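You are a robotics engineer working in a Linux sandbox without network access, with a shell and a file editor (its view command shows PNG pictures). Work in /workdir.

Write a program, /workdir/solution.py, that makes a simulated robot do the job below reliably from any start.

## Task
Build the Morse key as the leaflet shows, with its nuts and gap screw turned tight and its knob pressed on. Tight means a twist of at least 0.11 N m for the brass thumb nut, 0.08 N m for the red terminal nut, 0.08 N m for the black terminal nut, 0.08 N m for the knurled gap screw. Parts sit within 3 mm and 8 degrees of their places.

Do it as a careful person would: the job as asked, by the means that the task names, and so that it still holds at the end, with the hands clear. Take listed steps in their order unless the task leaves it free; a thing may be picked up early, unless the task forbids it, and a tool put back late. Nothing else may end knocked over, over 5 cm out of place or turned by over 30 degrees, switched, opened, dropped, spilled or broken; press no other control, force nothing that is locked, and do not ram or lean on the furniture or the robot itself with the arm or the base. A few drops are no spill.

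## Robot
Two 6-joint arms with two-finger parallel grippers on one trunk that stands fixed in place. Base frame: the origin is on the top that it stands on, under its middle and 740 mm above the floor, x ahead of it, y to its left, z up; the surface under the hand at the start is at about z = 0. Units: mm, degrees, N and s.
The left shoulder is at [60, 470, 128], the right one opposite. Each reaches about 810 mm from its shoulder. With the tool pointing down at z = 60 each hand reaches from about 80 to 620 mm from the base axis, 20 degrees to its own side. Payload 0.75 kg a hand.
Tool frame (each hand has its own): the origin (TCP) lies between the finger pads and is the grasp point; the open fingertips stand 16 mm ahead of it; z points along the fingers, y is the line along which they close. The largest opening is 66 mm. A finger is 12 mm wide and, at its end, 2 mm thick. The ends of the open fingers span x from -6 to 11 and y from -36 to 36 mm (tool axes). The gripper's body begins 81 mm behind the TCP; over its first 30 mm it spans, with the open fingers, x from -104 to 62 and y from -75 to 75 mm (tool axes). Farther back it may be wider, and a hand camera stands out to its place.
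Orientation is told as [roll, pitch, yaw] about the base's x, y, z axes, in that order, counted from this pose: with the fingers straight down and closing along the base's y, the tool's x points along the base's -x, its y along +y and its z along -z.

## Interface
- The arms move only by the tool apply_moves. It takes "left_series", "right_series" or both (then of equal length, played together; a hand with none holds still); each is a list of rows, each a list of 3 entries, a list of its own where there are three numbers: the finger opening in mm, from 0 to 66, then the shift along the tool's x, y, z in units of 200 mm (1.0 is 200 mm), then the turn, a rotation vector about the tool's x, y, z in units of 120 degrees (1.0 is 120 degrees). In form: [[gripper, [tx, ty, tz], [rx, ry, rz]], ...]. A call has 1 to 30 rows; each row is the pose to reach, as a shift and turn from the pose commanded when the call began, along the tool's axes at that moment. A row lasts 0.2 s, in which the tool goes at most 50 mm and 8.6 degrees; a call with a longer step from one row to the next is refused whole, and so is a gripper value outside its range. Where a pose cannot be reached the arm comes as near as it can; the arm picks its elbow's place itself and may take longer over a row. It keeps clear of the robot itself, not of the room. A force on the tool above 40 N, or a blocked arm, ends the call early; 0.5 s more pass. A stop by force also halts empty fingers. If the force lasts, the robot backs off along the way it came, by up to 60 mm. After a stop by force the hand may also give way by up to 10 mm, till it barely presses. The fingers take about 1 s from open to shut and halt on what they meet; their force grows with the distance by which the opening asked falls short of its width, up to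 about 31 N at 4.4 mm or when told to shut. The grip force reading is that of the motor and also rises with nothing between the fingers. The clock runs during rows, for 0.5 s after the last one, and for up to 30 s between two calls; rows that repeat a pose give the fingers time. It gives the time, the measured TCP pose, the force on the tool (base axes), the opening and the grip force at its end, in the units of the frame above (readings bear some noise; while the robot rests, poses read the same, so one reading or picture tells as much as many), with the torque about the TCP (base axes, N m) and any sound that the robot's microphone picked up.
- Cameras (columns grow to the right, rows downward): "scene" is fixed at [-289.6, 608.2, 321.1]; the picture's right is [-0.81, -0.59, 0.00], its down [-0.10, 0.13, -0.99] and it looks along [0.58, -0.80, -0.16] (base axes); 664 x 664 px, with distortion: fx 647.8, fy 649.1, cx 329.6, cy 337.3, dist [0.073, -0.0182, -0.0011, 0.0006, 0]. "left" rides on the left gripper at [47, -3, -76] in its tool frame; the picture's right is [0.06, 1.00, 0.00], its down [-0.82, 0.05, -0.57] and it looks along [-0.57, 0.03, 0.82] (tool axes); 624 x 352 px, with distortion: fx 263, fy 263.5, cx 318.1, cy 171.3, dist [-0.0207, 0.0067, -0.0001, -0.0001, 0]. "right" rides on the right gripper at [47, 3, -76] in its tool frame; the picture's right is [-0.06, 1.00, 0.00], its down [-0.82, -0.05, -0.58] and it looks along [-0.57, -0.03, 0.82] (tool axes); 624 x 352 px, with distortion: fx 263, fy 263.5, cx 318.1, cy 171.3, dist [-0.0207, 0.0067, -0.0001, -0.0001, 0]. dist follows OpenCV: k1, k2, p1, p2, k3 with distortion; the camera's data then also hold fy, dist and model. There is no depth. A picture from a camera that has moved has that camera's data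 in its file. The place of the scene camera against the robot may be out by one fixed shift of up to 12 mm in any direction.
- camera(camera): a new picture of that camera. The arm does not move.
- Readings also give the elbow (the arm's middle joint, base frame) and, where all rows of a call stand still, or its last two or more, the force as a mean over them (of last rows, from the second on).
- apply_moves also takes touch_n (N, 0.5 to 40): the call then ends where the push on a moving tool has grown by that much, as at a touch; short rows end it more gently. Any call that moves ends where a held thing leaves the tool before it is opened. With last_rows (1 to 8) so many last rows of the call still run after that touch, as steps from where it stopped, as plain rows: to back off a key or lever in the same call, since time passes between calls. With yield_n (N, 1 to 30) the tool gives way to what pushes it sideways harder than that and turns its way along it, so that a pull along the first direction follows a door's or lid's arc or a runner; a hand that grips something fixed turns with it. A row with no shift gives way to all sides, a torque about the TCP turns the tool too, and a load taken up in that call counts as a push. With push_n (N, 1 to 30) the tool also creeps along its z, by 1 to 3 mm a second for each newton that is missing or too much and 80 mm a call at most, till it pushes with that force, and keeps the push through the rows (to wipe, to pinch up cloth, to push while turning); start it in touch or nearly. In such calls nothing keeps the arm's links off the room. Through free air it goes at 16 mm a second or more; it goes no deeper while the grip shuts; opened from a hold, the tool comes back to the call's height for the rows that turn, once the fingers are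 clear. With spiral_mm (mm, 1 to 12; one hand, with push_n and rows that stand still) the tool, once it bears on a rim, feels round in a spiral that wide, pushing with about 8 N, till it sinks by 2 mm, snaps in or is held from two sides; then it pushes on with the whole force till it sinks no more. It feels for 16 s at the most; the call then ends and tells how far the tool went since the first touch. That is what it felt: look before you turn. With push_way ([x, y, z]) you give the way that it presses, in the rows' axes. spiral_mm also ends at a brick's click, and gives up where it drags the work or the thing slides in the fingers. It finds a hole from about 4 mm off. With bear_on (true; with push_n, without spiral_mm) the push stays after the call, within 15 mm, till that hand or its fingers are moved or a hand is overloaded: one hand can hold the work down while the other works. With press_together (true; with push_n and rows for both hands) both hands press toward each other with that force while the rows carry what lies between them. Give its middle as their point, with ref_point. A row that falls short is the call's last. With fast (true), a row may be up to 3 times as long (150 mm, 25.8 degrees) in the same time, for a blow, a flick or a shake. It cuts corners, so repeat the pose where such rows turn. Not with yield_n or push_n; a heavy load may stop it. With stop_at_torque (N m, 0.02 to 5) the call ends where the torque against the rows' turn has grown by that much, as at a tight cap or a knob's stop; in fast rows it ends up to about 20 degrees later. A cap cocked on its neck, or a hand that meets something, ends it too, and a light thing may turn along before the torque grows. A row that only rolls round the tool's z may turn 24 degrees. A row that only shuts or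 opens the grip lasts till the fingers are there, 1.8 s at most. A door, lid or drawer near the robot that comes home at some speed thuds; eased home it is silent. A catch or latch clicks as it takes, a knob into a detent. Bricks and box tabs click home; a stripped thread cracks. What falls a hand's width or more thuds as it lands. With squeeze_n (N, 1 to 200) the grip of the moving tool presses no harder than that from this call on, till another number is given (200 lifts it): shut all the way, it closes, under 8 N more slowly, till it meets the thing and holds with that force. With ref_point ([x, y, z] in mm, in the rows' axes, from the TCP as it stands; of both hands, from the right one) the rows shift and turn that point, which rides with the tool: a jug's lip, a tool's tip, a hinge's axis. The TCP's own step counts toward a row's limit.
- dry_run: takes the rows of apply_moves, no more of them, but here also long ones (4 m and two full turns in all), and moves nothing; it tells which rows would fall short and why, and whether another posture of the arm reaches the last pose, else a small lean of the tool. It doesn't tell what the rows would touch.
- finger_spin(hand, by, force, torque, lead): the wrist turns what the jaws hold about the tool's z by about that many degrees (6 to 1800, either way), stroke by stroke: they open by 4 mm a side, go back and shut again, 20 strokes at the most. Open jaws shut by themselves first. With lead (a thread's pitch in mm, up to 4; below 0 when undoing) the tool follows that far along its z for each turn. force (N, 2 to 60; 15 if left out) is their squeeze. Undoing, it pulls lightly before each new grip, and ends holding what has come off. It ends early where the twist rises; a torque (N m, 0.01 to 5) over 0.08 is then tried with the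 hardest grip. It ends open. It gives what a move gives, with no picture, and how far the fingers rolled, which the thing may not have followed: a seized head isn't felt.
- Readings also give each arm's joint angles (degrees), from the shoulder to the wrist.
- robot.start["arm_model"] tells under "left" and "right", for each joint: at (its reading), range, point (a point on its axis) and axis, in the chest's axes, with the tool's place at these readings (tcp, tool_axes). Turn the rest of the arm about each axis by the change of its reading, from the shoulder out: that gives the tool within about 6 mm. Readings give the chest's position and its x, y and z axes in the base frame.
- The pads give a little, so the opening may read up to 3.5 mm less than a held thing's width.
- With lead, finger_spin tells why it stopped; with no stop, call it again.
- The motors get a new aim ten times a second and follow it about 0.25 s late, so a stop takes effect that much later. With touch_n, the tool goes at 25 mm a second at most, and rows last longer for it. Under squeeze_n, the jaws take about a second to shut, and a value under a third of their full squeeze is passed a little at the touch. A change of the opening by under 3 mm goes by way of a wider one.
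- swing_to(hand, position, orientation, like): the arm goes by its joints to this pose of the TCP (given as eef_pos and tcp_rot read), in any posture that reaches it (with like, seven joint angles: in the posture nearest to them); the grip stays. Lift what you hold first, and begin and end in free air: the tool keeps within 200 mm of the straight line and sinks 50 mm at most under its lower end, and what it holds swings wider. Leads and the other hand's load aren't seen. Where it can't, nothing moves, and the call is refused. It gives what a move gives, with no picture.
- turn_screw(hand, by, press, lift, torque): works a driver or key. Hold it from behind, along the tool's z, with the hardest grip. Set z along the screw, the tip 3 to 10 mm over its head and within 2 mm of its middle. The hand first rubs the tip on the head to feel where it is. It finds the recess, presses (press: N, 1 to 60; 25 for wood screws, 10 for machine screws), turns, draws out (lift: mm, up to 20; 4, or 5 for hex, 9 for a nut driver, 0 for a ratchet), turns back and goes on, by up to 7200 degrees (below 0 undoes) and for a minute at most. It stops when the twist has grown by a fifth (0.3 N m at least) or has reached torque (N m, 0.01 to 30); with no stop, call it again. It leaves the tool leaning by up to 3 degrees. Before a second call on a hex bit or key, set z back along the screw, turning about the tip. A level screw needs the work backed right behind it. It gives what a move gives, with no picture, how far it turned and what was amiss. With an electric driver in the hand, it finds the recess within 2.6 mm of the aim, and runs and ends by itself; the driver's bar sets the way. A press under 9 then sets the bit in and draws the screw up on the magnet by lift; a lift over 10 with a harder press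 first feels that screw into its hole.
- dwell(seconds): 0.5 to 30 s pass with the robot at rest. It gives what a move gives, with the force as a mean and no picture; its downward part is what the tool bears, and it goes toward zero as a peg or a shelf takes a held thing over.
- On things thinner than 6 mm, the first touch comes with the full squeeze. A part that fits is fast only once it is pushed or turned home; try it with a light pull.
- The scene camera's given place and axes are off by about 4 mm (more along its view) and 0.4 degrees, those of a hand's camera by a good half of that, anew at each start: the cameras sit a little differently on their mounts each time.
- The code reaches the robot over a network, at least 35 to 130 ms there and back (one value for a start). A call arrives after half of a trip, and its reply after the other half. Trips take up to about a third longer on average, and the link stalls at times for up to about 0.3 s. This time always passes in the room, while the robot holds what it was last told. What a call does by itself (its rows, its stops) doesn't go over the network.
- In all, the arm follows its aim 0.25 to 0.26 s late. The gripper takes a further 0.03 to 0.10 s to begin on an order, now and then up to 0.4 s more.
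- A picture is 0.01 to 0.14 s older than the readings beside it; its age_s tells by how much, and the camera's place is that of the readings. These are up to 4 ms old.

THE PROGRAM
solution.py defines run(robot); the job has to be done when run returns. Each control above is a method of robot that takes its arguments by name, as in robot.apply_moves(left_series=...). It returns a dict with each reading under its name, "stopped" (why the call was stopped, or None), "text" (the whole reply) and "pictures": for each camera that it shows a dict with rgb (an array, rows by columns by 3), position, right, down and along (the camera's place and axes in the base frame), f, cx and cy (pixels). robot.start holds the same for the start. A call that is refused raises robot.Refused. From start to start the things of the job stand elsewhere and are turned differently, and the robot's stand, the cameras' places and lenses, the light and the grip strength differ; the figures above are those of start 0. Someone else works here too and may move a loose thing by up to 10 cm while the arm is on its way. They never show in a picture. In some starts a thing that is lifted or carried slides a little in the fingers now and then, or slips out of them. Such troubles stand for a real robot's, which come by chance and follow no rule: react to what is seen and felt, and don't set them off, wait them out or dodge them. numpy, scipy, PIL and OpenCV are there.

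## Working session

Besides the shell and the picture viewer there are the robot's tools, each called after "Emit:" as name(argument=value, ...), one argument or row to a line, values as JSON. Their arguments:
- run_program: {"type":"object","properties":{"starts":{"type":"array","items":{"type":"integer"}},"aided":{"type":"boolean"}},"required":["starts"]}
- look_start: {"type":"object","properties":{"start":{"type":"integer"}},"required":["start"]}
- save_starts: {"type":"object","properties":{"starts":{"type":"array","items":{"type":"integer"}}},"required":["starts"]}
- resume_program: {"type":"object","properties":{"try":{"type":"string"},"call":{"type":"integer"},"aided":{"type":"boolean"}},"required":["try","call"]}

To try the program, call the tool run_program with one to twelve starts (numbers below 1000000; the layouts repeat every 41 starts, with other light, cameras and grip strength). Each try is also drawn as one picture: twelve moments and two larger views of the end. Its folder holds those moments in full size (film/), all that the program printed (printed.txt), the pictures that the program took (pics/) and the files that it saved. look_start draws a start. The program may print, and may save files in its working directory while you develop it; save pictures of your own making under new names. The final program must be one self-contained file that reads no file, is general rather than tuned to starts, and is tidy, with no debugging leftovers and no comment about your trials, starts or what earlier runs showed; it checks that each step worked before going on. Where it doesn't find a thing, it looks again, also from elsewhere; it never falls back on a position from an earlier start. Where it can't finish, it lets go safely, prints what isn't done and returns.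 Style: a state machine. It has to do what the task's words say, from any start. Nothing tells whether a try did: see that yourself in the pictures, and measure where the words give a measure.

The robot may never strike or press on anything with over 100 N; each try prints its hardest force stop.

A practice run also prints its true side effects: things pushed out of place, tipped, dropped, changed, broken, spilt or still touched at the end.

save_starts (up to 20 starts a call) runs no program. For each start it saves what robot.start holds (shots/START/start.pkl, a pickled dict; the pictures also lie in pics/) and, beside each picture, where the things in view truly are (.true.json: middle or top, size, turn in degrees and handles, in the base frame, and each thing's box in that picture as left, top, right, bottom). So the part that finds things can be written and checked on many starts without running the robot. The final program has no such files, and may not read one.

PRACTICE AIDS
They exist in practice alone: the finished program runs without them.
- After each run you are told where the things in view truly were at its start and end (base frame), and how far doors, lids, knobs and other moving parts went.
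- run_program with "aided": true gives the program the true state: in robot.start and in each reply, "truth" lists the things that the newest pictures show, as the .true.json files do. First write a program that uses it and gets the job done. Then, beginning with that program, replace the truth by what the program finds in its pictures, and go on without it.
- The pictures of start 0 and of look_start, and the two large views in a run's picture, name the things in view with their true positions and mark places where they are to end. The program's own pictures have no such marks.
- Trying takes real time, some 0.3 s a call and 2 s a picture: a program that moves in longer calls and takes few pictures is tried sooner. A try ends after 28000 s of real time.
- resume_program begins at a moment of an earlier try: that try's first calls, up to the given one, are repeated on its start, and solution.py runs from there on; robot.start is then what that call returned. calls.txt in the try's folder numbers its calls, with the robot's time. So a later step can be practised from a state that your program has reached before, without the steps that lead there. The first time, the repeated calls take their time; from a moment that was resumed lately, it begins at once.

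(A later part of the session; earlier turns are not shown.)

```bash
cd /workdir; ls; cat hard.py; cat sm.sh lg.sh; wc -l src/*
```

```text
__pycache__
a1.py
a2.py
a3.py
a4.py
base1.pkl
base2.pkl
build.py
cal1.py
cal2.py
cal3.py
cal_parts.py
cases.py
ck.py
collect1.py
cov.py
cs.py
dev.py
devrun.py
dv.py
e.py
ed.py
en.py
ends.py
eq.py
eq2.py
exp.py
gh.py
hard.py
hs.py
id.pkl
jd.py
jl.py
keep
kin.pkl
kin.py
lg.sh
lib.py
mf.py
o.sh
off.py
ov.py
pal.pkl
pal.py
parts.pkl
pc.py
pics
plot.py
ps.py
rep.py
runs
sh.py
shots
slips.py
sm.sh
solution.py
src
st.py
start0
stirs.py
sv.py
t.py
t1.py
t10.py
t11.py
t12.py
t13.py
t14.py
t15.py
t16.py
t17.py
t18.py
t19.py
t2.py
t20.py
t21.py
t22.py
t23.py
t24.py
t25.py
t26.py
t27.py
t3.py
t4.py
t5.py
t6.py
t7.py
t8.py
t9.py
tq.py
tqp.py
tr.py
tru.py
unused.py
viz.py
"short runs at the hard parts of a layout"
import dv
from lib import *
FIRST={18:8,13:1,22:1}
def main(robot):
    k=dv.start_no()%41;n=dict(set=0)
    if k in FIRST:
        def patch(b,state): b.todo.insert(0,b.todo.pop(FIRST[k]));Builder.MOST_SURVEYS=4
        return dv.main(robot,patch=patch,until=lambda b,s:s is State.INSERT)
    def until(b,s):
        n['set']+=s is State.SET_DOWN
        return n['set']>9 or b.step is STEPS[6] or (b.step is STEPS[5] and s is State.TIGHTEN)
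    dv.main(robot,until=until)
#!/bin/bash
for d in /workdir/runs/$1*; do echo -n "${d##*start}: "; head -1 $d/sum.txt | sed -E 's/sur cal cha //; s/[A-Z]{3}:ok (T |pre che )?([A-Z]{3}:|fin)/\2/g; s/[A-Z]{3}:ok (T |pre che )?([A-Z]{3}:|fin)/\2/g; s/[A-Z]{3}:ok (T |pre che )?([A-Z]{3}:|fin)/\2/g' | cut -c1-${W:-330}; tail -1 $d/sum.txt | sed -E "s/not at the place where it was seen/NP/g; s/a move ended early \(//g; s/it isn't between the fingers/NBF/g; s/ \| /|/g" | cut -c1-${W:-330} | grep -v '^ *$'; done
#!/bin/bash
# lg.sh RUN FROM TO : log lines between two call numbers
awk -v a=$2 -v b=$3 '{ if (match($0,/^ *\[[0-9]+\]/)) { s=substr($0,RSTART,RLENGTH); gsub(/[^0-9]/,"",s); n=s+0 } if (n>=a && n<=b) print }' /workdir/runs/$1/log.txt | grep -v -E "${4:-^$}" | sed -E 's/  +/ /g; s/\[ /[/g; s/\.0([],])/\1/g; s/ d \[[^]]*\]//' | cut -c1-${W:-150} | head -${N:-60}
    11 src/00_head.py
    96 src/10_geom.py
    74 src/20_shapes.py
    56 src/25_models.py
    74 src/27_kinds.py
    24 src/28_palette.py
   188 src/30_sight.py
   114 src/35_fit.py
   176 src/37_chart.py
   203 src/38_rest.py
   168 src/40_chain.py
   222 src/45_arm.py
   185 src/50_plan.py
   178 src/60_rig.py
   547 src/70_machine.py
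  2316 total
```

```bash
cd /workdir; W=300 ./sm.sh 049 | head -150
```

```text
341: see see see see see gra gra set see gra set see gra set see gra gra set see gra  t=331 cpu=62 left 11
  46:NP|48:NP|51:NP|53:NP
342: ok CON:see gra set ok BRA:see gra set see gra set see gra set see gra set see gra set see gra set see gra set see gra set see gra  t=1030 cpu=118 left 6
346: see see see sur cha see see see see see see see see sur cha see see see sur cha see see gra see gra set see gra  t=402 cpu=116 left 11
  47:NP|49:NP|81:NP|84:NP|87:NP|89:NP|92:NP|94:NP|96:NP|128:NP|130:NP|162:NP|168:it is gone
350: see see see see gra ext rec see see see see see see gra ext see see sur cha see gra  t=233 cpu=73 left 11
  46:NP|48:NP|51:NP|53:EXTRACT|66:out of reach|71:NP|73:NP|75:NP|77:EXTRACT|79:it is gone|82:NP|84:NP
382: see see see see see gra set see gra gra see see gra set see gra gra set see gra  t=322 cpu=66 left 11
  47:NP|49:NP|51:NP|88:it is gone|92:NP
383: ok CON:see gra set ok BRA:see gra set see gra set ok  t=656 cpu=86 left 6
387: see see sur cha see see see gra see sur cha see gra see sur cha see gra set see gra  t=364 cpu=113 left 11
  46:NP|78:NP|81:NP|86:it is gone|89:NP|125:it is gone|128:NP
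391: see gra see gra  t=109 cpu=29 left 11
  48:it is gone
423: see see see see gra ext see see sur cha see gra gra set see gra see see gra gra set see gra set see gra gra set see gra set see gra gra gra set see gra set see gra set see gra  t=676 cpu=141 left 11
  47:NP|50:NP|53:NP|56:EXTRACT|69:the fingers didn't close on it|73:NP|134:it is gone|137:NP
424: see gra set ok CON:see gra set ok BRA:see gra gra gra ins che T BRA:see gra gra set see gra set ok  t=798 cpu=99 left 6
428: see gra set see gra  t=161 cpu=32 left 11
432: see gra see see see sur cha see gra  t=177 cpu=56 left 11
  48:it is gone|51:NP|53:NP|55:NP
```

```bash
cd /workdir; cat src/70_machine.py
```

```text
# ------------------------------------------------------------------ the state machine

class State(Enum):
    SURVEY = auto()      # sweep the table with both cameras
    CALIBRATE = auto()   # measure the base, and the arms against it
    CHART = auto()       # find the board, the obstacles and the parts in the survey
    SEEK = auto()        # look closely at the likeliest place of the next part
    GRASP = auto()       # take it
    DRAG = auto()        # draw a flat part out of a corner
    EXTRACT = auto()     # pick a round part out of a corner, any way round
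    SET_DOWN = auto()    # put it on a free spot: to stand it up, or for the other arm
    INSERT = auto()      # lower it into its place
    PRESS = auto()       # push the knob home
    CHECK = auto()       # see that it is there
    TIGHTEN = auto()     # screw it down
    NEXT = auto()        # go on to the leaflet's next part
    RECOVER = auto()     # get clear after a move that ended early
    FINISH = auto()      # let go, take the hands away and report
    DONE = auto()


class Builder:
    """Each state is a method of the same name that returns the next state."""

    MOST_STATES = 150
    MOST_SURVEYS = 8
    SQUEEZE = 15
    SNUG = 0.08     # N m, the rise of the twist that ends a quick stroke
    SPARE = 0.06    # N m beyond the twist that is asked for, to cover the wrist's friction

    def __init__(self, robot):
        self.refused = robot.Refused
        self.rig = Rig(robot)
        self.todo, self.unsure = list(STEPS), []
        self.shots, self.base_known = [], False
        self.sightings, self.planner = {}, None
        self.begin_step()

    def begin_step(self):
        self.states = self.surveys = self.setbacks = self.second_thoughts = self.misses = self.fumbles = self.drags = 0
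        self.rejected = []
        self.rig.sounds.clear()
        self.part = self.held = None
        self.fresh = self.placed = self.fastened = False

    @property
    def step(self):
        return self.todo[0]

    def run(self, state=State.SURVEY):
        while state is not State.DONE:
            state = self.advance(state)

    def advance(self, state):
        self.states += 1
        if self.states > self.MOST_STATES or self.surveys > self.MOST_SURVEYS:
            state = State.FINISH
        try:
            return getattr(self, state.name.lower())()
        except (Halted, self.refused) as trouble:
            self.set_back(str(trouble))
            return State.RECOVER

    def set_back(self, reason, vary=True):
        print(f"{self.step.kind.name}: {reason}")
        self.setbacks += 1
        if self.planner and vary:
            self.planner.vary()

    def resume(self):
        """The state that goes on from where the part now is."""
        if self.planner is None or not self.base_known:
            return State.SURVEY
        if self.placed:
            return State.CHECK
        if self.held is None:
            return State.SEEK
        rig, kind = self.rig, self.step.kind
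        direct = self.planner.worth_seating(rig.arm, kind, rig.seat(self.step), rig.key, inv(self.held.at))
        return State.INSERT if direct and self.held.kind is kind else State.SET_DOWN

    # finding

    def views(self):
        return [self.rig.view(*shot) for shot in self.shots]

    def survey(self):
        lane = LANES[self.surveys % len(LANES)] if self.base_known else LANES[0]
        self.shots = self.rig.sweep(*lane)
        self.surveys += 1
        self.fresh, self.rejected = True, []
        return State.CHART if self.base_known else State.CALIBRATE

    def calibrate(self):
        rig = self.rig
        for _, rough in Grid(*TABLE_AREA).find(self.views(), plate, count=2):
            rough = shifted(rough, UP * (BOARD_TOP - rough[2, 3]))
            first = rig.arm if self.held else rig.nearest(rough[:3, 3])
            others = [] if self.held else [arm for arm in rig.arms if arm is not first]
            self.base_known = rig.calibrate(first, rough) and all(rig.calibrate(arm, None) for arm in others)
            if self.base_known:
                return State.CHART
            self.set_back("the base isn't where it seemed to be")
        return State.SURVEY

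    def chart(self):
        rig, views = self.rig, self.views()
        rig.chart = rig.chart or Chart(views)
        rig.chart.raise_bodies(rig.known() + [(TRUNK, np.eye(4))])
        self.planner = self.planner or Planner(rig.arms, rig.chart)
        kinds = [step.kind for step in self.todo]
        found = {kind: [(score, at) for score, at in rig.chart.find(views, kind, rig.known())
                        if rig.chart.may_hold(at[:3, 3])]
                 for kind in dict.fromkeys(kinds)}
        self.sightings = share_out(found, {kind: kinds.count(kind) for kind in found})
        self.shots = []
        return self.resume()

    def seek(self):
        rig, kind = self.rig, self.step.kind
        sightings = self.sightings[kind]
        if not sightings or sightings[0][0] < 0.25 - 0.04 * self.surveys:
            return State.SURVEY
        sighting = sightings.pop(0)[1]
        spot = sighting[:3, 3]
        vantage = self.planner.vantage(rig.nearest(spot), spot)
        if vantage is None or self.is_rejected(spot):
            return State.SEEK
        rig.use(rig.nearest(spot))
        rig.travel(vantage, 66)
        view = rig.look()
        around = [(score, at) for score, at in sightings_around(view, kind, spot, 150, rig.known())
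                  if not self.is_rejected(at[:3, 3])]
        self.part = self.recognise(view, [at for _, at in around if norm((at[:3, 3] - spot)[:2]) < 40][:3] + [sighting])
        others = {other: found[0][1] for other, found in self.sightings.items() if found and other is not kind}
        if self.part is not None:
            self.expect_at(self.part.middle)
            self.second_thoughts = 0
            rig.chart.refresh(view, self.part)
            for other, at in others.items():
                if norm((at[:3, 3] - self.part.middle)[:2]) > 12:
                    rig.chart.stamp(other, at)
            return State.GRASP
        self.set_back("not at the place where it was seen", vary=False)
        self.rejected.append(spot[:2])
        moved = [(score, at) for score, at in around
                 if score > 0.35 and rig.chart.may_hold(at[:3, 3]) and norm(at[:3, 3] - spot) > 15
                 and all(norm((at - there)[:2, 3]) > 20 for there in others.values())]
        sightings[:0] = moved[:1]
        return State.SEEK if moved or self.fresh else State.SURVEY

    @property
    def bar(self):
        """The belief that a part must earn. It falls as the search goes on, since the part may be half hidden."""
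        return max(2.5 - 1.5 * self.surveys, -1 if self.step.kind.stuff == STEEL else -5)

    def expect_at(self, place):
        self.sightings[self.step.kind].insert(0, (1.0, level_pose(place)))
        self.rejected = [other for other in self.rejected if norm(other - place[:2]) > 15]

    def is_rejected(self, spot):
        """Whether this place was tried in vain since the last survey, or a long part is still laid out on it."""
        laid_out = [(step.kind, at) for step in self.todo[1:] if not step.kind.round and self.step.kind.round
                    for score, at in self.sightings[step.kind][:1] if score > 0.4]
        tried = any(norm(spot[:2] - place) < 15 for place in self.rejected)
        return tried or any(covers(kind, at, spot, 6) for kind, at in laid_out)

    def recognise(self, view, sightings):
        """The wanted part, if the view shows it at one of these sightings and no other part fits the sight better."""
        kind, known, chart = self.step.kind, self.rig.known(), self.rig.chart
        rivals = {step.kind for step in self.todo if step.kind.stuff == kind.stuff and step.kind.round and kind.round}
        rivals.discard(kind)
        bar, found = self.bar + 0.15 * kind.size[0] * bool(kind.stand), []
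        for sighting in sightings:
            part, merit = identify(view, kind, sighting, chart, known)
            if merit > bar and all(identify(view, rival, sighting, chart, known)[1] < merit for rival in rivals):
                found.append((merit, part))
                if merit > 4:
                    break
        return max(found, key=lambda guess: guess[0])[1] if found else None

    # taking and setting down

    def grasp(self):
        rig, kind = self.rig, self.step.kind
        arm, grip, opening = self.planner.picking(self.part, rig.seat(self.step), rig.key)
        if arm is None or self.is_cornered(grip, opening):
            return State.DRAG if kind.stand else State.EXTRACT
        rig.use(arm)
        hand, views = self.part.at @ grip, []
        rig.travel(arm.over(shifted(hand, 45 * (UP - 0.5 * hand[:3, 2] * [1, 1, 0])), 0), opening)
        for margin in (6, 3):
            if views:
                arm.lower_to(shifted(self.part.at @ grip, 20 * UP))
            views.append(rig.look())
            seen = self.part.seen(views[-1], rig.known())
            self.part = reconsidered(views, seen, rig.chart, rig.known(), margin + 3 * self.second_thoughts)
            if self.part is not seen:
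                self.second_thoughts += 1
                arm.rise(50)
                return State.GRASP
            if seen.score < min(-4, self.bar - 4):
                return self.lose_part("it is gone", vary=False)
        return self.close_on(grip, opening)

    def is_cornered(self, grip, opening):
        """Whether the part is loose, and the key is in the fingers' way or they keep missing it."""
        rig, middle = self.rig, self.part.middle
        dip = rig.chart.depths(outline_of(self.part.at @ grip, opening))[0] * covers(plate, rig.key, middle, 45)
        return norm((middle - rig.seat(self.step)[:3, 3])[:2]) > 8 and (self.fumbles >= 2 or dip > 5 + 4 * self.drags)

    def pinch(self, hand):
        arm = self.rig.arm
        arm.settle(shifted(hand, 3 * UP), PAD, 1.0, 4)
        arm.settle(hand, PAD, 0.8, 4)
        arm.shut(self.SQUEEZE)

    def close_on(self, grip, opening):
        rig, arm, kind = self.rig, self.rig.arm, self.step.kind
        for floor in (0, BOARD_TOP) if self.part.doubt[2, 2] > 0.5 and not kind.stand else ():
            if abs(self.part.bottom - floor) < 3.5:
                self.part = self.part.grounded(floor)
        hand = self.part.at @ grip
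        if covers(plate, rig.key, self.part.middle, 0):
            hand = shifted(hand, UP * min(rig.chart.depths(outline_of(hand, kind.width))[0], 3))
        self.pinch(hand)
        if not -3 < arm.gap - kind.width < 1.6:
            if arm.gap < 2 and not kind.stand and not covers(plate, rig.key, self.part.middle, 25):
                self.rejected.append(self.part.middle[:2])
            else:
                self.fumbles += 1
            arm.open(opening)
            return self.lose_part("the fingers didn't close on it")
        self.held, self.misses, self.fumbles = clamped(self.part, arm.hand), 0, 0
        self.held = self.seen_in_hand(rig.look(self.carried()))
        self.sightings[kind].pop(0)
        self.planner.whim *= 0.7
        arm.rise(60)
        return self.resume() if self.holding() else State.RECOVER

    def come_over(self, arm, hand, opening):
        """Bring the fingers over a cornered part; gives their pose at it as a near look corrects that, or None."""
        rig, before = self.rig, self.part.middle
        self.fumbles, self.drags = 0, self.drags + 1
        if arm is None:
            self.set_back("no arm can get at it there")
            self.rejected.append(before[:2])
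            return None
        rig.use(arm)
        rig.travel(shifted(hand, 40 * UP), opening)
        self.part = self.part.seen(rig.look(), rig.known())
        if self.part.score < min(0, self.bar):
            self.lose_part("it is gone", vary=False)
            return None
        return shifted(hand, self.part.middle - before)

    def drag(self):
        arm, hand, way = self.planner.dragging(self.part)
        hand = self.come_over(arm, hand, 66)
        if hand is None:
            return State.SEEK
        arm.shut(self.SQUEEZE)
        arm.lower_to(shifted(hand, 18 * UP))
        arm.settle(shifted(hand, 5 * UP), THUMB, 1.0, 5)
        for share in np.linspace(0, 1, 6):
            goal = shifted(hand, share * way + UP * (self.part.middle[2] - self.part.top))
            arm.step(arm.centring(goal, THUMB))
            arm.bear_down(goal, THUMB, 3.0, 2.0)
        self.let_go(0)
        self.expect_at(self.part.middle + way)
        return State.SEEK

    def extract(self):
        """The part is then held as a lump that is taken to be upright, and only fit to be set down."""
        arm, hand, opening = self.planner.extracting(self.part)
        hand = self.come_over(arm, hand, opening)
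        if hand is None:
            return State.SEEK
        arm.lower_to(shifted(hand, 20 * UP))
        self.pinch(hand)
        if arm.gap < 4:
            self.rejected.append(self.part.middle[:2])
            arm.open(opening)
            return self.lose_part("the fingers didn't close on it")
        lump = level_pose([*carry(arm.hand, PAD)[:2], self.part.bottom])
        self.held = Part(replace(self.step.kind, width=arm.gap), inv(arm.hand) @ lump, self.part.doubt)
        arm.rise(60)
        return State.SET_DOWN

    def lose_part(self, reason, vary=True):
        self.set_back(reason, vary)
        self.fresh = False
        self.rig.arm.rise(60)
        return State.SEEK

    def holding(self):
        return self.held is not None and abs(self.rig.arm.gap - self.held.kind.width) < 4.0

    def carried(self):
        at = self.rig.arm.hand @ self.held.at
        return [(self.held.kind.shape_at(at), at)]

    def seen_in_hand(self, view):
        """The held part in the hand's frame as this view shows it; it may have slid in the fingers."""
        hand = self.rig.arm.hand
        doubts = (turned_spread(self.held.doubt + more, hand) for more in (0, spread_of([2.5, 0, 2.5, 0, 6, 0])))
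        firm, slid = (Part(self.held.kind, hand @ self.held.at, doubt).seen(view, self.rig.known()) for doubt in doubts)
        part = slid if slid.score > max(firm.score, 0) + 4 else firm
        return Part(part.kind, inv(hand) @ part.at, self.held.doubt, part.score) if part.score > 0 else self.held

    def let_go(self, opening):
        self.rig.arm.push(-2)
        self.held = None
        self.rig.arm.open(opening)
        self.rig.arm.rise(50)

    def set_down(self):
        rig, arm, kind = self.rig, self.rig.arm, self.held.kind
        at = self.planner.setting_down(arm, kind, inv(self.held.at))
        hand = at @ inv(self.held.at)
        rig.travel(shifted(hand, 20 * UP))
        if not self.holding():
            return State.RECOVER
        arm.settle(shifted(hand, 8 * UP), self.held.at[:3, 3], 2.0, 3)
        arm.bear_down(hand, self.held.at[:3, 3], 2.5, 4.0, 2.0)
        self.let_go(kind.width + 17)
        self.expect_at(carry(at, [0, 0, kind.middle]))
        return State.SEEK

    # putting in

    def goal(self, spin, height):
        """The hand's pose that has the held part over its seat, its underside at this height over the base's foot."""
        seat = self.rig.seat(self.step) @ level_pose((0, 0, height - self.step.seat[2]), spin)
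        return seat @ inv(self.held.at)

    def height(self):
        return carry(inv(self.rig.key) @ self.rig.arm.hand, self.held.at[:3, 3])[2]

    def look_at_key(self, carried=()):
        """A near look, which must show the base about where it is thought to be."""
        view = self.rig.look(carried)
        if self.rig.key_quality is not None and self.rig.key_quality < 0.15:
            self.base_known = False
            raise Halted("the base isn't where it was")
        if self.step.on_lever or self.placed:
            self.rig.follow_lever(view, carried)
        return view

    def take_aim(self):
        self.held = self.seen_in_hand(self.look_at_key(self.carried()))

    def insert(self):
        rig, arm, step = self.rig, self.rig.arm, self.step
        spin = self.planner.seating(arm, step.kind, rig.seat(step), rig.key, inv(self.held.at))[1]
        rig.travel(self.goal(spin, step.entry + 20))
        if not self.holding():
            return State.RECOVER
        self.take_aim()
        for _ in range(2):
            miss = offset(arm.hand, self.goal(spin, step.entry + 20))
            if norm(miss[:2]) > 9 or miss[2] > 12 or norm(miss[3:5]) > 3:
                arm.lower_to(self.goal(spin, step.entry + 20))
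                self.take_aim()
        arm.settle(self.goal(spin, step.entry + 8), self.held.at[:3, 3], 1.0, 4)
        self.take_aim()
        if not self.slide_on(spin):
            self.set_back("it didn't go in")
            self.misses += 1
            arm.push(-2)
            arm.rise(60)
            return State.INSERT if self.misses < 2 + (not step.kind.steady) and self.held.score > 0 else State.SET_DOWN
        self.placed, self.misses = True, 0
        self.let_go(release_gap(step.kind))
        self.fastened = step.kind is knob and rig.snapped
        return State.CHECK

    def slide_on(self, spin):
        """Lower the held part on its pin or into its hole, stirring it where it sticks; tells whether it went in."""
        arm, step, point = self.rig.arm, self.step, self.held.at[:3, 3]
        depth, home = step.entry - step.gives - step.slides_to, self.goal(spin, step.slides_to)
        arm.settle(self.goal(spin, step.entry + 3), point, 0.5, 7)
        arm.bear_down(self.goal(spin, step.entry + step.gives / 3), point, 3.0, 2.0)
        for radius in (1.4, 2.0, 2.6) if step.gives else ():
            arm.stir(home, point, radius + 0.3 * self.misses)
        arm.bear_down(home, point, 3.0, 3.0, 1.0)
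        for radius in (0.9,) if step.gives else (0.9, 1.5, 2.1, 2.7, 3.4):
            if self.height() > step.slides_to + min(3.0, 0.4 * depth):
                arm.stir(home, point, radius)
                arm.bear_down(home, point, 2.5 + radius / 2, 3.0, 1.0 + radius / 2)
        self.rig.calibration.loosen_key(1.0)
        return self.height() < step.slides_to + max(3.0, 0.5 * depth) and norm(arm.miss(home, point)[:2]) < 4

    def press(self):
        rig, step = self.rig, self.step
        arm = self.hover(step.slides_to + KNOB_HEIGHT + 25, 66)
        top = self.astride(step.slides_to + KNOB_HEIGHT, THUMB)
        arm.shut(200)
        arm.settle(shifted(top, 10 * UP), THUMB, 1.0, 4)
        arm.settle(shifted(top, 4 * UP), THUMB, 0.7, 5)
        arm.bear_down(shifted(top, -8 * UP), THUMB, 3.0, 3.0)
        for force in range(6, 25, 2):
            if rig.snapped or norm(arm.miss(top, THUMB)[:2]) > 7:
                break
            arm.push(force)
        arm.push(0)
        arm.rise(45)
        arm.open(66)
        self.fastened = rig.snapped
        if not self.fastened:
            self.set_back("it wasn't heard to snap on")
            self.misses += 1
        return State.CHECK

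    def seen_seated(self):
        """The part as a new look shows it near its seat, and its offset from where it should now be."""
        rig, step = self.rig, self.step
        view = self.look_at_key()
        expected = shifted(rig.seat(step), UP * (0 if self.fastened else step.slides_to - step.seat[2]))
        doubt = spread_of([1.5, 1.5, 2, 3, 3, 0.1 if step.kind.round else 2])
        near, far = (Part(step.kind, expected, scale * doubt).seen(view, rig.known()) for scale in (1, 9))
        part = far if far.score > max(near.score, 2) + 6 and far.quality > 1.4 * near.quality + 0.05 else near
        if step.kind is stud:
            part = reconsidered([view], part, rig.chart, rig.known(), 3)
        return part, offset(expected, part.at)

    def check(self):
        rig, step = self.rig, self.step
        self.part, miss = self.seen_seated()
        for aside in (70, -70):
            if self.part.score < 2:
                self.hover(step.entry + 60, 66, aside)
                self.part, miss = self.seen_seated()
        absent = self.part.score < 2
        too_high = miss[2] > max(3.5, 0.6 * (step.entry - step.slides_to))
        if self.fastened:
            if step.spin_tips and not absent and miss[2] > 3.2 and self.setbacks < 3:
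                self.set_back("it isn't all the way down")
                self.fastened = False
                return State.TIGHTEN
        elif step.spin_tips and not absent and norm(miss[:2]) < 6 and self.part.tilt < 25:
            return State.TIGHTEN
        elif absent or too_high or norm(miss[:2]) > 4 or self.part.tilt > 14:
            self.set_back("it didn't stay in its place")
            self.placed = self.fresh = False
            self.expect_at(self.part.middle)
            return State.SEEK if absent else State.GRASP
        elif step.kind is knob and self.misses < 4:
            return State.PRESS
        elif step.kind is knob:
            self.unsure.append(knob.name)
        rig.built[step] = inv(rig.key) @ (self.part.at if step.kind is lever else rig.seat(step))
        return State.NEXT

    # screwing down

    def astride(self, height, point=TIP, yaw=None):
        """The upright hand with a point of it on the seat's axis, at this height over the base's foot."""
        axes = hand_axes(heading(-self.rig.arm.hand[:3, 0]) if yaw is None else yaw)
        return pose(self.rig.seat(self.step)[:3, 3] + UP * (height - self.step.seat[2]) - axes @ point, axes)

    def hover(self, height, opening, aside=0):
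        """Bring the nearer hand over the seat, facing the base, and measure where it is."""
        rig = self.rig
        place = rig.seat(self.step)[:3, 3]
        arm = rig.use(rig.nearest(place))
        rig.travel(arm.over(self.astride(height, yaw=heading(rig.key[:3, 3] - place) + aside), 0), opening)
        self.look_at_key()
        return arm

    def tighten(self):
        step, opening = self.step, release_gap(self.step.kind)
        arm = self.hover(step.spin_tips + 40, opening)
        snug = False
        for _ in range(18):
            too_high = -arm.miss(self.astride(step.spin_tips), TIP)[2]
            if too_high < -3:
                arm.rise(25)
            arm.roll(-30 if snug else -150)
            if not -3 <= too_high < 12:
                arm.lower_to(self.astride(step.spin_tips + 14))
                arm.settle(self.astride(step.spin_tips + 3), TIP, 1.0, 4)
            arm.settle(self.astride(step.spin_tips), TIP, 0.7, 5)
            if arm.miss(self.astride(step.spin_tips), TIP)[2] > 4:
                continue
            arm.shut(200)
            if abs(arm.gap - step.kind.width) > 4:
                self.set_back("it isn't between the fingers")
                self.misses += 1
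                break
            self.fastened = snug and arm.wring(step.twist + self.SPARE)
            if self.fastened:
                break
            snug = arm.roll(150, stop_at_torque=self.SNUG)
            arm.open(opening)
        self.rig.calibration.loosen_key(1.5)
        arm.open(opening)
        arm.rise(50)
        if self.misses > 2:
            self.placed, self.fresh, self.misses = False, False, 0
            self.expect_at(self.part.middle)
        return self.resume()

    # going on and giving up

    def next(self):
        print(f"{self.todo.pop(0).kind.name}: done")
        self.rig.chart.raise_bodies(self.rig.known() + [(TRUNK, np.eye(4))])
        self.planner.whim = 0.0
        self.begin_step()
        return State.SEEK if self.todo else State.FINISH

    def recover(self):
        arm = self.rig.arm
        if self.held is not None:
            arm.shut(self.SQUEEZE)
            if not self.holding():
                self.set_back("it has left the fingers")
                self.held, self.fresh = None, False
                self.expect_at(np.append(arm.hand[:2, 3], BOARD_TOP))
        if self.held is None and arm.opening == 0:
            arm.open(release_gap(self.step.kind))
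        arm.rise(60)
        for other in self.rig.arms:
            if other.adrift:
                other.resync()
        return self.resume()

    def finish(self):
        try:
            if self.holding():
                self.set_down()
            elif self.rig.arm.opening == 0:
                self.rig.arm.open(45)
            for arm in sorted(self.rig.arms, key=lambda arm: arm is not self.rig.arm):
                self.rig.park(arm)
        except (Halted, self.refused) as trouble:
            print(f"The hands couldn't be taken away: {trouble}")
        undone = self.unsure + [step.kind.name for step in self.todo]
        print("Not done: " + ", ".join(undone) if undone else "The Morse key is built.")
        return State.DONE


def run(robot):
    Builder(robot).run()
```

```bash
cd /workdir; cat src/50_plan.py src/60_rig.py
```

```text
# ------------------------------------------------------------------ planning

TIP = np.array([0.0, 0.0, 15.6])
PAD = np.array([3.0, 0.0, 12.0])
THUMB = np.array([3.4, 0.0, 15.6])


@lru_cache(maxsize=None)
def hand_points(gap):
    """Points on the fingers and on the gripper's body in the tool's frame, and the clearance that each should keep."""
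    levels = np.array([15.6, 11, 6, 0, -8, -16, -26, -42, -60])
    sections = [np.interp(levels, [-60, -26, 15.6], widths)
                for widths in ([-27, -16.4, -2], [27, 17.9, 9], [6, 3.9, 0], [22, 15, 2])]
    points = [(x, side * (y + gap / 2), z) for z, back, front, inner, outer in zip(levels, *sections)
              for x in np.linspace(back, front, 4) for y in (inner, outer) for side in (-1, 1)]
    points += [(x, y, -81) for x in (-30, 0, 30, 60) for y in range(-75, 76, 25)]
    points += [(x, y, z) for x, z in ((66, -64), (40, -64), (-60, -100), (-85, -100), (-104, -100))
               for y in (-25, 0, 25)]
    points += [(50 * np.cos(a), 50 * np.sin(a), z) for a in np.radians(range(0, 360, 45)) for z in (-160, -220)]
    points = np.array(points, float)
    return points, np.outer(0.5 + 0.1 * (TIP[2] - points[:, 2]), UP)


def outline_of(hand, gap):
    """The points of a hand at this pose, each lowered by its clearance."""
    points, clearance = hand_points(round(gap))
    return carry(hand, points) - clearance


def lean_of(hand):
    return angle_between(hand[:3, 2], -UP)


def grip_on(kind, spin, pitch):
    """The pose of the hand in the frame of a part that it holds; the fingers close across the part's axis."""
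    axes = hand_axes(spin, pitch)
    return pose(UP * (kind.tips + TIP[2] - PAD[2] if abs(pitch) < 45 else kind.middle) - axes @ PAD, axes)


def release_gap(kind):
    return kind.width + 13


class Planner:
    """Chooses arms and poses by their cost: lean, stretch, and nearness to other things."""

    def __init__(self, arms, chart):
        self.arms, self.chart = arms, chart
        self.chance, self.whim = np.random.default_rng(0), 0.0
        self.direct_limit = 20.0

    def vary(self):
        """After a failure, let other ways have their turn."""
        self.whim = min(self.whim + 0.8, 3.0)

    def strain(self, arm, hand, gap, crowded=False):
        """The cost of a pose of the hand and of the way down to it."""
        lean = lean_of(hand)
        if lean > 58:
            return np.inf
        angles = arm.calibration.angles(arm.side, hand)
        elbow, wrist, _, tool = arm.chain.forward(angles)
        room = min(arm.chain.room(angles), arm.chain.room(arm.chain.solve(shifted(tool, 35 * UP))) + 3)
        if room < 0:
            return np.inf
        points, off_trunk = outline_of(hand, gap), np.linalg.norm(np.linspace(elbow, wrist, 5)[:, :2], axis=1).min()
        cost = (lean / 30) ** 2 + (max(0, 10 - room) / 8) ** 2 + 0.3 * arm.chain.wobble(angles)
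        cost += (max(0, 135 - off_trunk) / 8) ** 2
        cost += self.chart.depths(points).clip(0, 25) @ [0.8, 0.15, 0.03]
        if crowded:
            cost += 2.5 * self.chart.crowding(points)
        return cost + self.whim * self.chance.random()

    def vantage(self, arm, spot):
        """A pose from which the hand's camera has a good view of a spot."""
        radial = heading(spot - arm.chain.shoulder)
        options = []
        for aside in (0, -35, 35, -70, 70):
            for pitch in range(0, -41, -8):
                back = (20 + 95 * np.tan(np.radians(-pitch))) * turn([0, 0, radial + aside])[:, 0]
                hand = pose(spot + 110 * UP - back, hand_axes(radial + aside, pitch))
                options.append((self.strain(arm, hand, 66) + (aside / 50) ** 2, hand))
        cost, hand = min(options, key=lambda option: option[0])
        return hand if cost < 20 else None

    def seating(self, arm, kind, seat, key, grip):
        """The cost and the turn of the seat with which the arm best puts in a part that it holds by this grip."""
        options = []
        for spin in range(0, 360, kind.period):
            hand = seat @ level_pose((0, 0, 0), spin) @ grip
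            facing = (key[:2, 3] - seat[:2, 3]) @ hand[:2, 0] / 100
            options.append((self.strain(arm, hand, release_gap(kind)) + 0.5 * facing, spin))
        cost, spin = min(options)
        return cost + (lean_of(grip) / 22) ** 2, spin

    @staticmethod
    def restings(kind, grip):
        """Ways to let go of a part on a level floor at the origin, as (cost, its pose); laying it down costs more."""
        tilts = [(0.7 * share ** 2, share * kind.steady) for share in (0, 0.5, 1)]
        tilts += [(10 + (more / 15) ** 2, tilt + more) for tilt in kind.tilts[1:2] for more in (0, 12, 22)]
        for cost, tilt in tilts:
            for side in (-1, 1):
                at = pose(axes=turn(side * tilt * unit(grip[:3, 1] * [1, 1, 0])))
                at[2, 3] = -carry(at, kind.shape.points)[:, 2].min()
                if lean_of(at @ grip) < 56:
                    yield cost + (2.5 if kind.steady else 9), at

    def resting_cost(self, kind, grip):
        return min((cost + (lean_of(at @ grip) / 30) ** 2
                    + max(0, -outline_of(at @ grip, release_gap(kind))[:, 2].min())
                    for cost, at in self.restings(kind, grip)), default=np.inf)

    def picking(self, part, seat, key):
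        """The arm, the grip and the opening that bring a part toward its seat at the least cost."""
        kind, spins = part.kind, range(0, 360, min(part.kind.period, 180))
        least = min(self.seating(arm, kind, seat, key, grip_on(kind, 0, pitch))[0]
                    for arm in self.arms for pitch in (0, -12, -24))
        best = (np.inf, None, None, None)
        for pitch in sorted(range(-180, 180, 6), key=lambda pitch: abs(abs(pitch) - part.tilt)):
            grips = [grip for grip in (grip_on(kind, spin, pitch) for spin in spins) if lean_of(part.at @ grip) < 46]
            for arm in self.arms if grips else ():
                later = min(least, 20) + self.resting_cost(kind, grips[0])
                direct = self.seating(arm, kind, seat, key, grips[0])[0] if kind.round else 0
                for grip in grips:
                    hand = part.at @ grip
                    onward = min(later, direct if kind.round else self.seating(arm, kind, seat, key, grip)[0])
                    for margin, penalty in ((17, 0), (10, 0.6)):
                        if onward + penalty + (lean_of(hand) / 30) ** 2 < best[0]:
                            cost = onward + penalty + self.strain(arm, hand, kind.width + margin, crowded=True)
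                            best = min(best, (cost, arm, grip, kind.width + margin), key=lambda plan: plan[0])
        self.direct_limit = min(least, 20)
        return best[1:]

    def dragging(self, part):
        """The arm, the pose of its shut fingers on a part, and the way along which they best draw it into the open."""
        points, spot = carry(part.at, part.kind.shape.points), np.append(part.middle[:2], part.top)

        def hindrance(way):
            cost = sum(self.chart.depths(points + share * way + UP) @ [1, 0.3, 0.3] for share in (0.25, 0.5, 0.75, 1))
            return cost + 10 * self.chart.crowding(points + 1.5 * way) + self.whim * self.chance.random()

        way = min((35 * turn([0, 0, yaw])[:, 0] for yaw in range(0, 360, 20)), key=hindrance)
        hands = [pose(spot - axes @ THUMB, axes)
                 for yaw in range(0, 360, 30) for axes in (hand_axes(yaw), hand_axes(yaw, -20))]
        cost, arm, hand = min(((self.strain(arm, hand, 0) + self.strain(arm, shifted(hand, way), 0), arm, hand)
                               for arm in self.arms for hand in hands), key=lambda plan: plan[0])
        return (arm, hand, way) if cost < 60 else (None, None, None)

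    def extracting(self, part):
        """The arm, the pose and the opening with which the fingers best get round a part, any way round."""
        points, plans = carry(part.at, part.kind.shape.points) - part.middle, []
        for axes in (hand_axes(yaw, pitch) for yaw in range(0, 360, 15) for pitch in (0, -20)):
            across = points @ axes[:, 1]
            hand = pose(part.middle + axes @ ([0, (across.min() + across.max()) / 2, 0] - PAD), axes)
            opening = np.ptp(across) + 12
            plans += [(self.strain(arm, hand, opening, crowded=True), arm, hand, opening) for arm in self.arms]
        best = min(plans, key=lambda plan: plan[0])
        return best[1:] if best[0] < 30 else (None, None, None)

    def worth_seating(self, arm, kind, seat, key, grip):
        """Whether a held part is better put in at once than set down and taken anew."""
        return self.seating(arm, kind, seat, key, grip)[0] < self.direct_limit + self.resting_cost(kind, grip) + 1

    def free_spots(self, count=6):
        """Level, bare places that both arms reach, as (cost, place)."""
        chart = self.chart
        cost = 6 * morphed(np.maximum(chart.clutter, chart.reliefs[0] > chart.floor), cv2.MORPH_DILATE, 34)
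        cost += 6 * (np.abs(chart.inside) < 26) + 0.5 * (chart.inside < 0)
        cost += ((170 - np.linalg.norm(chart.places, axis=2)).clip(0) / 25) ** 2
        for arm in self.arms:
            cost += ((np.linalg.norm(chart.places - arm.chain.shoulder[:2], axis=2) - 520).clip(0) / 35) ** 2
        for _ in range(count):
            cell = np.unravel_index(cost.argmin(), cost.shape)
            yield float(cost[cell]), np.append(chart.places[cell], chart.floor[cell])
            cost[np.linalg.norm(chart.places - chart.places[cell], axis=2) < 35] = np.inf

    def setting_down(self, arm, kind, grip):
        """The pose at which a held part is best let go."""
        restings = list(self.restings(kind, grip)) or [(0, inv(grip) @ pose(axes=DOWN))]
        poses = [(far + cost, level_pose(spot, yaw) @ at)
                 for far, spot in self.free_spots() for cost, at in restings for yaw in range(0, 360, 30)]
        options = [(cost + self.strain(arm, at @ grip, kind.width + 17, crowded=True), at) for cost, at in poses]
        return min(options, key=lambda option: option[0])[1]


# ------------------------------------------------------------------ the robot and what it knows

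# The lanes along which the table is surveyed: distance from the middle, yaw toward it, height and far end.
LANES = ((190, 0, 230, 420), (100, 0, 165, 490), (290, 15, 165, 490), (190, -30, 190, 470))
TRAVEL_HEIGHT = 140.0


def board_pixels(rgb):
    colours = rgb[::3, ::3].reshape(-1, 3).astype(float)
    light, red, yellow = tone(colours).T
    return colours[(light > 5.0) & (red < -0.05) & (red > -0.17) & (np.abs(yellow - 0.04) < 0.06)]


class Rig:
    """Both arms with their cameras, and the key as far as it is built."""

    def __init__(self, robot):
        start, sides = robot.start, ("left", "right")
        mounts = {side: inv(read_tool(start, side)) @ read_camera(start["pictures"][side]) for side in sides}
        self.calibration = Calibration({side: Chain(start, side) for side in sides}, mounts)
        self.sounds = []
        self.arms = [Arm(robot, side, self.calibration, self.sounds) for side in sides]
        self.parked = set()
        self.chart = None
        self.built = {}
        self.key_quality = 0.0

    @property
    def key(self):
        return self.calibration.key()

    @property
    def snapped(self):
        """Whether a snap was heard, and no pop after it."""
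        return "snap" in "".join(self.sounds).rpartition("pop")[2]

    def known(self, without=None):
        """The key's base and the parts on it as (shape, pose) pairs."""
        parts = [(step.kind.shape, self.key @ at) for step, at in self.built.items() if step.kind is not without]
        return [(BASE, self.key)] + parts

    # moving

    def aloft(self, hand, height):
        """The pose raised to that height at least, and till the working hand clears what is under it."""
        dip = self.chart.depths(outline_of(hand, 66))[2] if self.chart else 0
        return self.arm.over(hand, max(height, hand[2, 3] + min(dip, 100)))

    def travel(self, hand, gap=None):
        """Take the working hand to a pose by way of a height at which it clears everything."""
        if gap is not None:
            self.arm.opening = float(min(gap, 66))
        self.arm.lower_to(self.aloft(self.arm.hand, TRAVEL_HEIGHT), self.aloft(hand, TRAVEL_HEIGHT), hand)

    def park(self, arm):
        if arm not in self.parked:
            place = arm.chain.shoulder * [1, 0.75, 1] + [280, 0, 140]
            arm.move(arm.over(arm.hand, 200), pose(place, hand_axes(0)))
            self.parked.add(arm)

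    def use(self, arm):
        """Make this the working arm, with the other out of its way."""
        for other in self.arms:
            if other is not arm:
                self.arm = other
                self.park(other)
        self.arm = arm
        self.parked.discard(arm)
        return arm

    def nearest(self, place):
        return min(self.arms, key=lambda arm: norm((place - arm.chain.shoulder)[:2]))

    # looking

    def view(self, arm, picture, angles, gap):
        tool = inv(self.calibration.mount(arm.side))
        return View(picture, self.calibration.camera(arm.side, angles), [(shape, tool) for shape in finger_pair(gap)])

    def sweep(self, aside, yaw, height, far):
        """Pictures of the whole table, with all that view() needs to place them."""
        shots, working = [], self.arm
        for arm in sorted(self.arms, key=lambda arm: (arm is working and self.chart is not None, -abs(arm.hand[1, 3]))):
            side, own = np.sign(arm.chain.shoulder[1]), []
            self.use(arm)
            arm.opening = 66.0 if arm.opening else 0.0
            for x, pitch in np.linspace((125, 23), (far, -14), 7):
                station = pose((x, side * aside, height), hand_axes(-side * yaw, pitch))
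                arm.move(self.aloft(arm.hand, height - 15), self.aloft(station, height))
                own.append((arm.snap(), arm.angles, arm.gap))
            green = np.vstack([board_pixels(shot["rgb"]) for shot, _, _ in own])
            if len(green) > 200 and self.chart is None:
                arm.balance = BOARD_COLOUR / np.median(green, axis=0)
            shots += [(arm, Picture(shot, arm.balance), angles, gap) for shot, angles, gap in own]
        return shots

    def picture(self):
        return Picture(self.arm.snap(), self.arm.balance)

    def learn_fingers(self, picture):
        """The fingers in a picture tell how the camera sits on the hand."""
        def predict(state):
            return inv(self.calibration.mount(self.arm.side, state))

        tool, spread = self.calibration.expect(self.arm.side, predict)
        wedges, roots = finger_pair(self.arm.gap)
        fit = Fit(picture, wedges, tool, spread, [(roots, tool)], lambda points: points[:, 2] > -22)
        if fit.quality > 0.4:
            self.calibration.learn(self.arm.side, predict, fit)

    def key_in_camera(self, state):
        return inv(self.calibration.camera(self.arm.side, self.arm.angles, state)) @ self.calibration.key(state)

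    def fit_key(self, picture, carried=(), slid=0.0):
        view = self.view(self.arm, picture, self.arm.angles, self.arm.gap)
        at, spread = self.calibration.expect(self.arm.side, self.key_in_camera)
        spread = spread + spread_of(slid * np.array([1, 1, 0, 0, 0, 0.6]), at[:3, :3])
        return Fit(picture, BASE, at, spread, view.own + view.framed(self.known()[1:] + list(carried)))

    def learn_key(self, picture, carried=()):
        """The base in a picture tells where it stands and where the hand truly is."""
        fit = self.fit_key(picture, carried)
        for slid in (4.0, 12.0) if fit.length > 500 else ():
            if fit.quality < 0.4:
                moved = self.fit_key(picture, carried, slid)
                if moved.quality > max(0.4, 1.4 * fit.quality):
                    fit = moved
                    self.calibration.loosen_key(slid)
        self.key_quality = fit.quality if fit.length > 200 else None
        if fit.length > 200 and fit.quality > 0.33:
            self.calibration.learn(self.arm.side, self.key_in_camera, fit)

    def look(self, carried=()):
        picture = self.picture()
        self.learn_key(picture, carried)
        return self.view(self.arm, picture, self.arm.angles, self.arm.gap)

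    def calibrate(self, arm, rough):
        """Look at the base from three sides; tells whether it was seen. A rough pose may be end for end."""
        middle = (self.key if rough is None else rough)[:3, 3]
        self.use(arm)
        qualities = []
        for aside, height, gap in ((-55, 180, 66), (25, 150, 30), (-115, 130, 30)):
            yaw = heading(middle - arm.chain.shoulder) - aside * np.sign(arm.chain.shoulder[1])
            arm.opening = float(gap) if arm.opening else 0.0
            arm.move(arm.over(pose(middle + height * UP - 15 * turn([0, 0, yaw])[:, 0], hand_axes(yaw)), 0))
            picture = self.picture()
            self.learn_fingers(picture)
            if rough is not None:
                ways = rough, rough @ level_pose((0, 0, 0), 180)
                self.calibration.place_key(max(ways, key=lambda key: self.try_key(picture, key)))
                rough = None
            self.learn_key(picture)
            qualities.append(self.key_quality or 0)
        return np.median(qualities) > 0.33

    def try_key(self, picture, key):
        self.calibration.place_key(key)
        return self.fit_key(picture).score

    def seat(self, step):
        """The pose in which a part ends. The lever has play, so its hole and its pin are taken as last seen."""
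        place = np.array(step.seat, float)
        for other, at in self.built.items():
            if step.on_lever and other.kind is lever:
                place[:2] = carry(at, place - other.seat)[:2]
        return self.key @ level_pose(place, step.yaw)

    def follow_lever(self, view, carried=()):
        for step in self.built:
            if step.kind is lever:
                play = spread_of([0.4, 0.8, 0.4, 0.7, 0.7, 1.5], self.key)
                fit = view.fit(LEVER, self.seat(step), play, self.known(lever) + list(carried))
                if fit.quality > 0.25 and fit.length > 200:
                    self.built[step] = inv(self.key) @ fit.place
```

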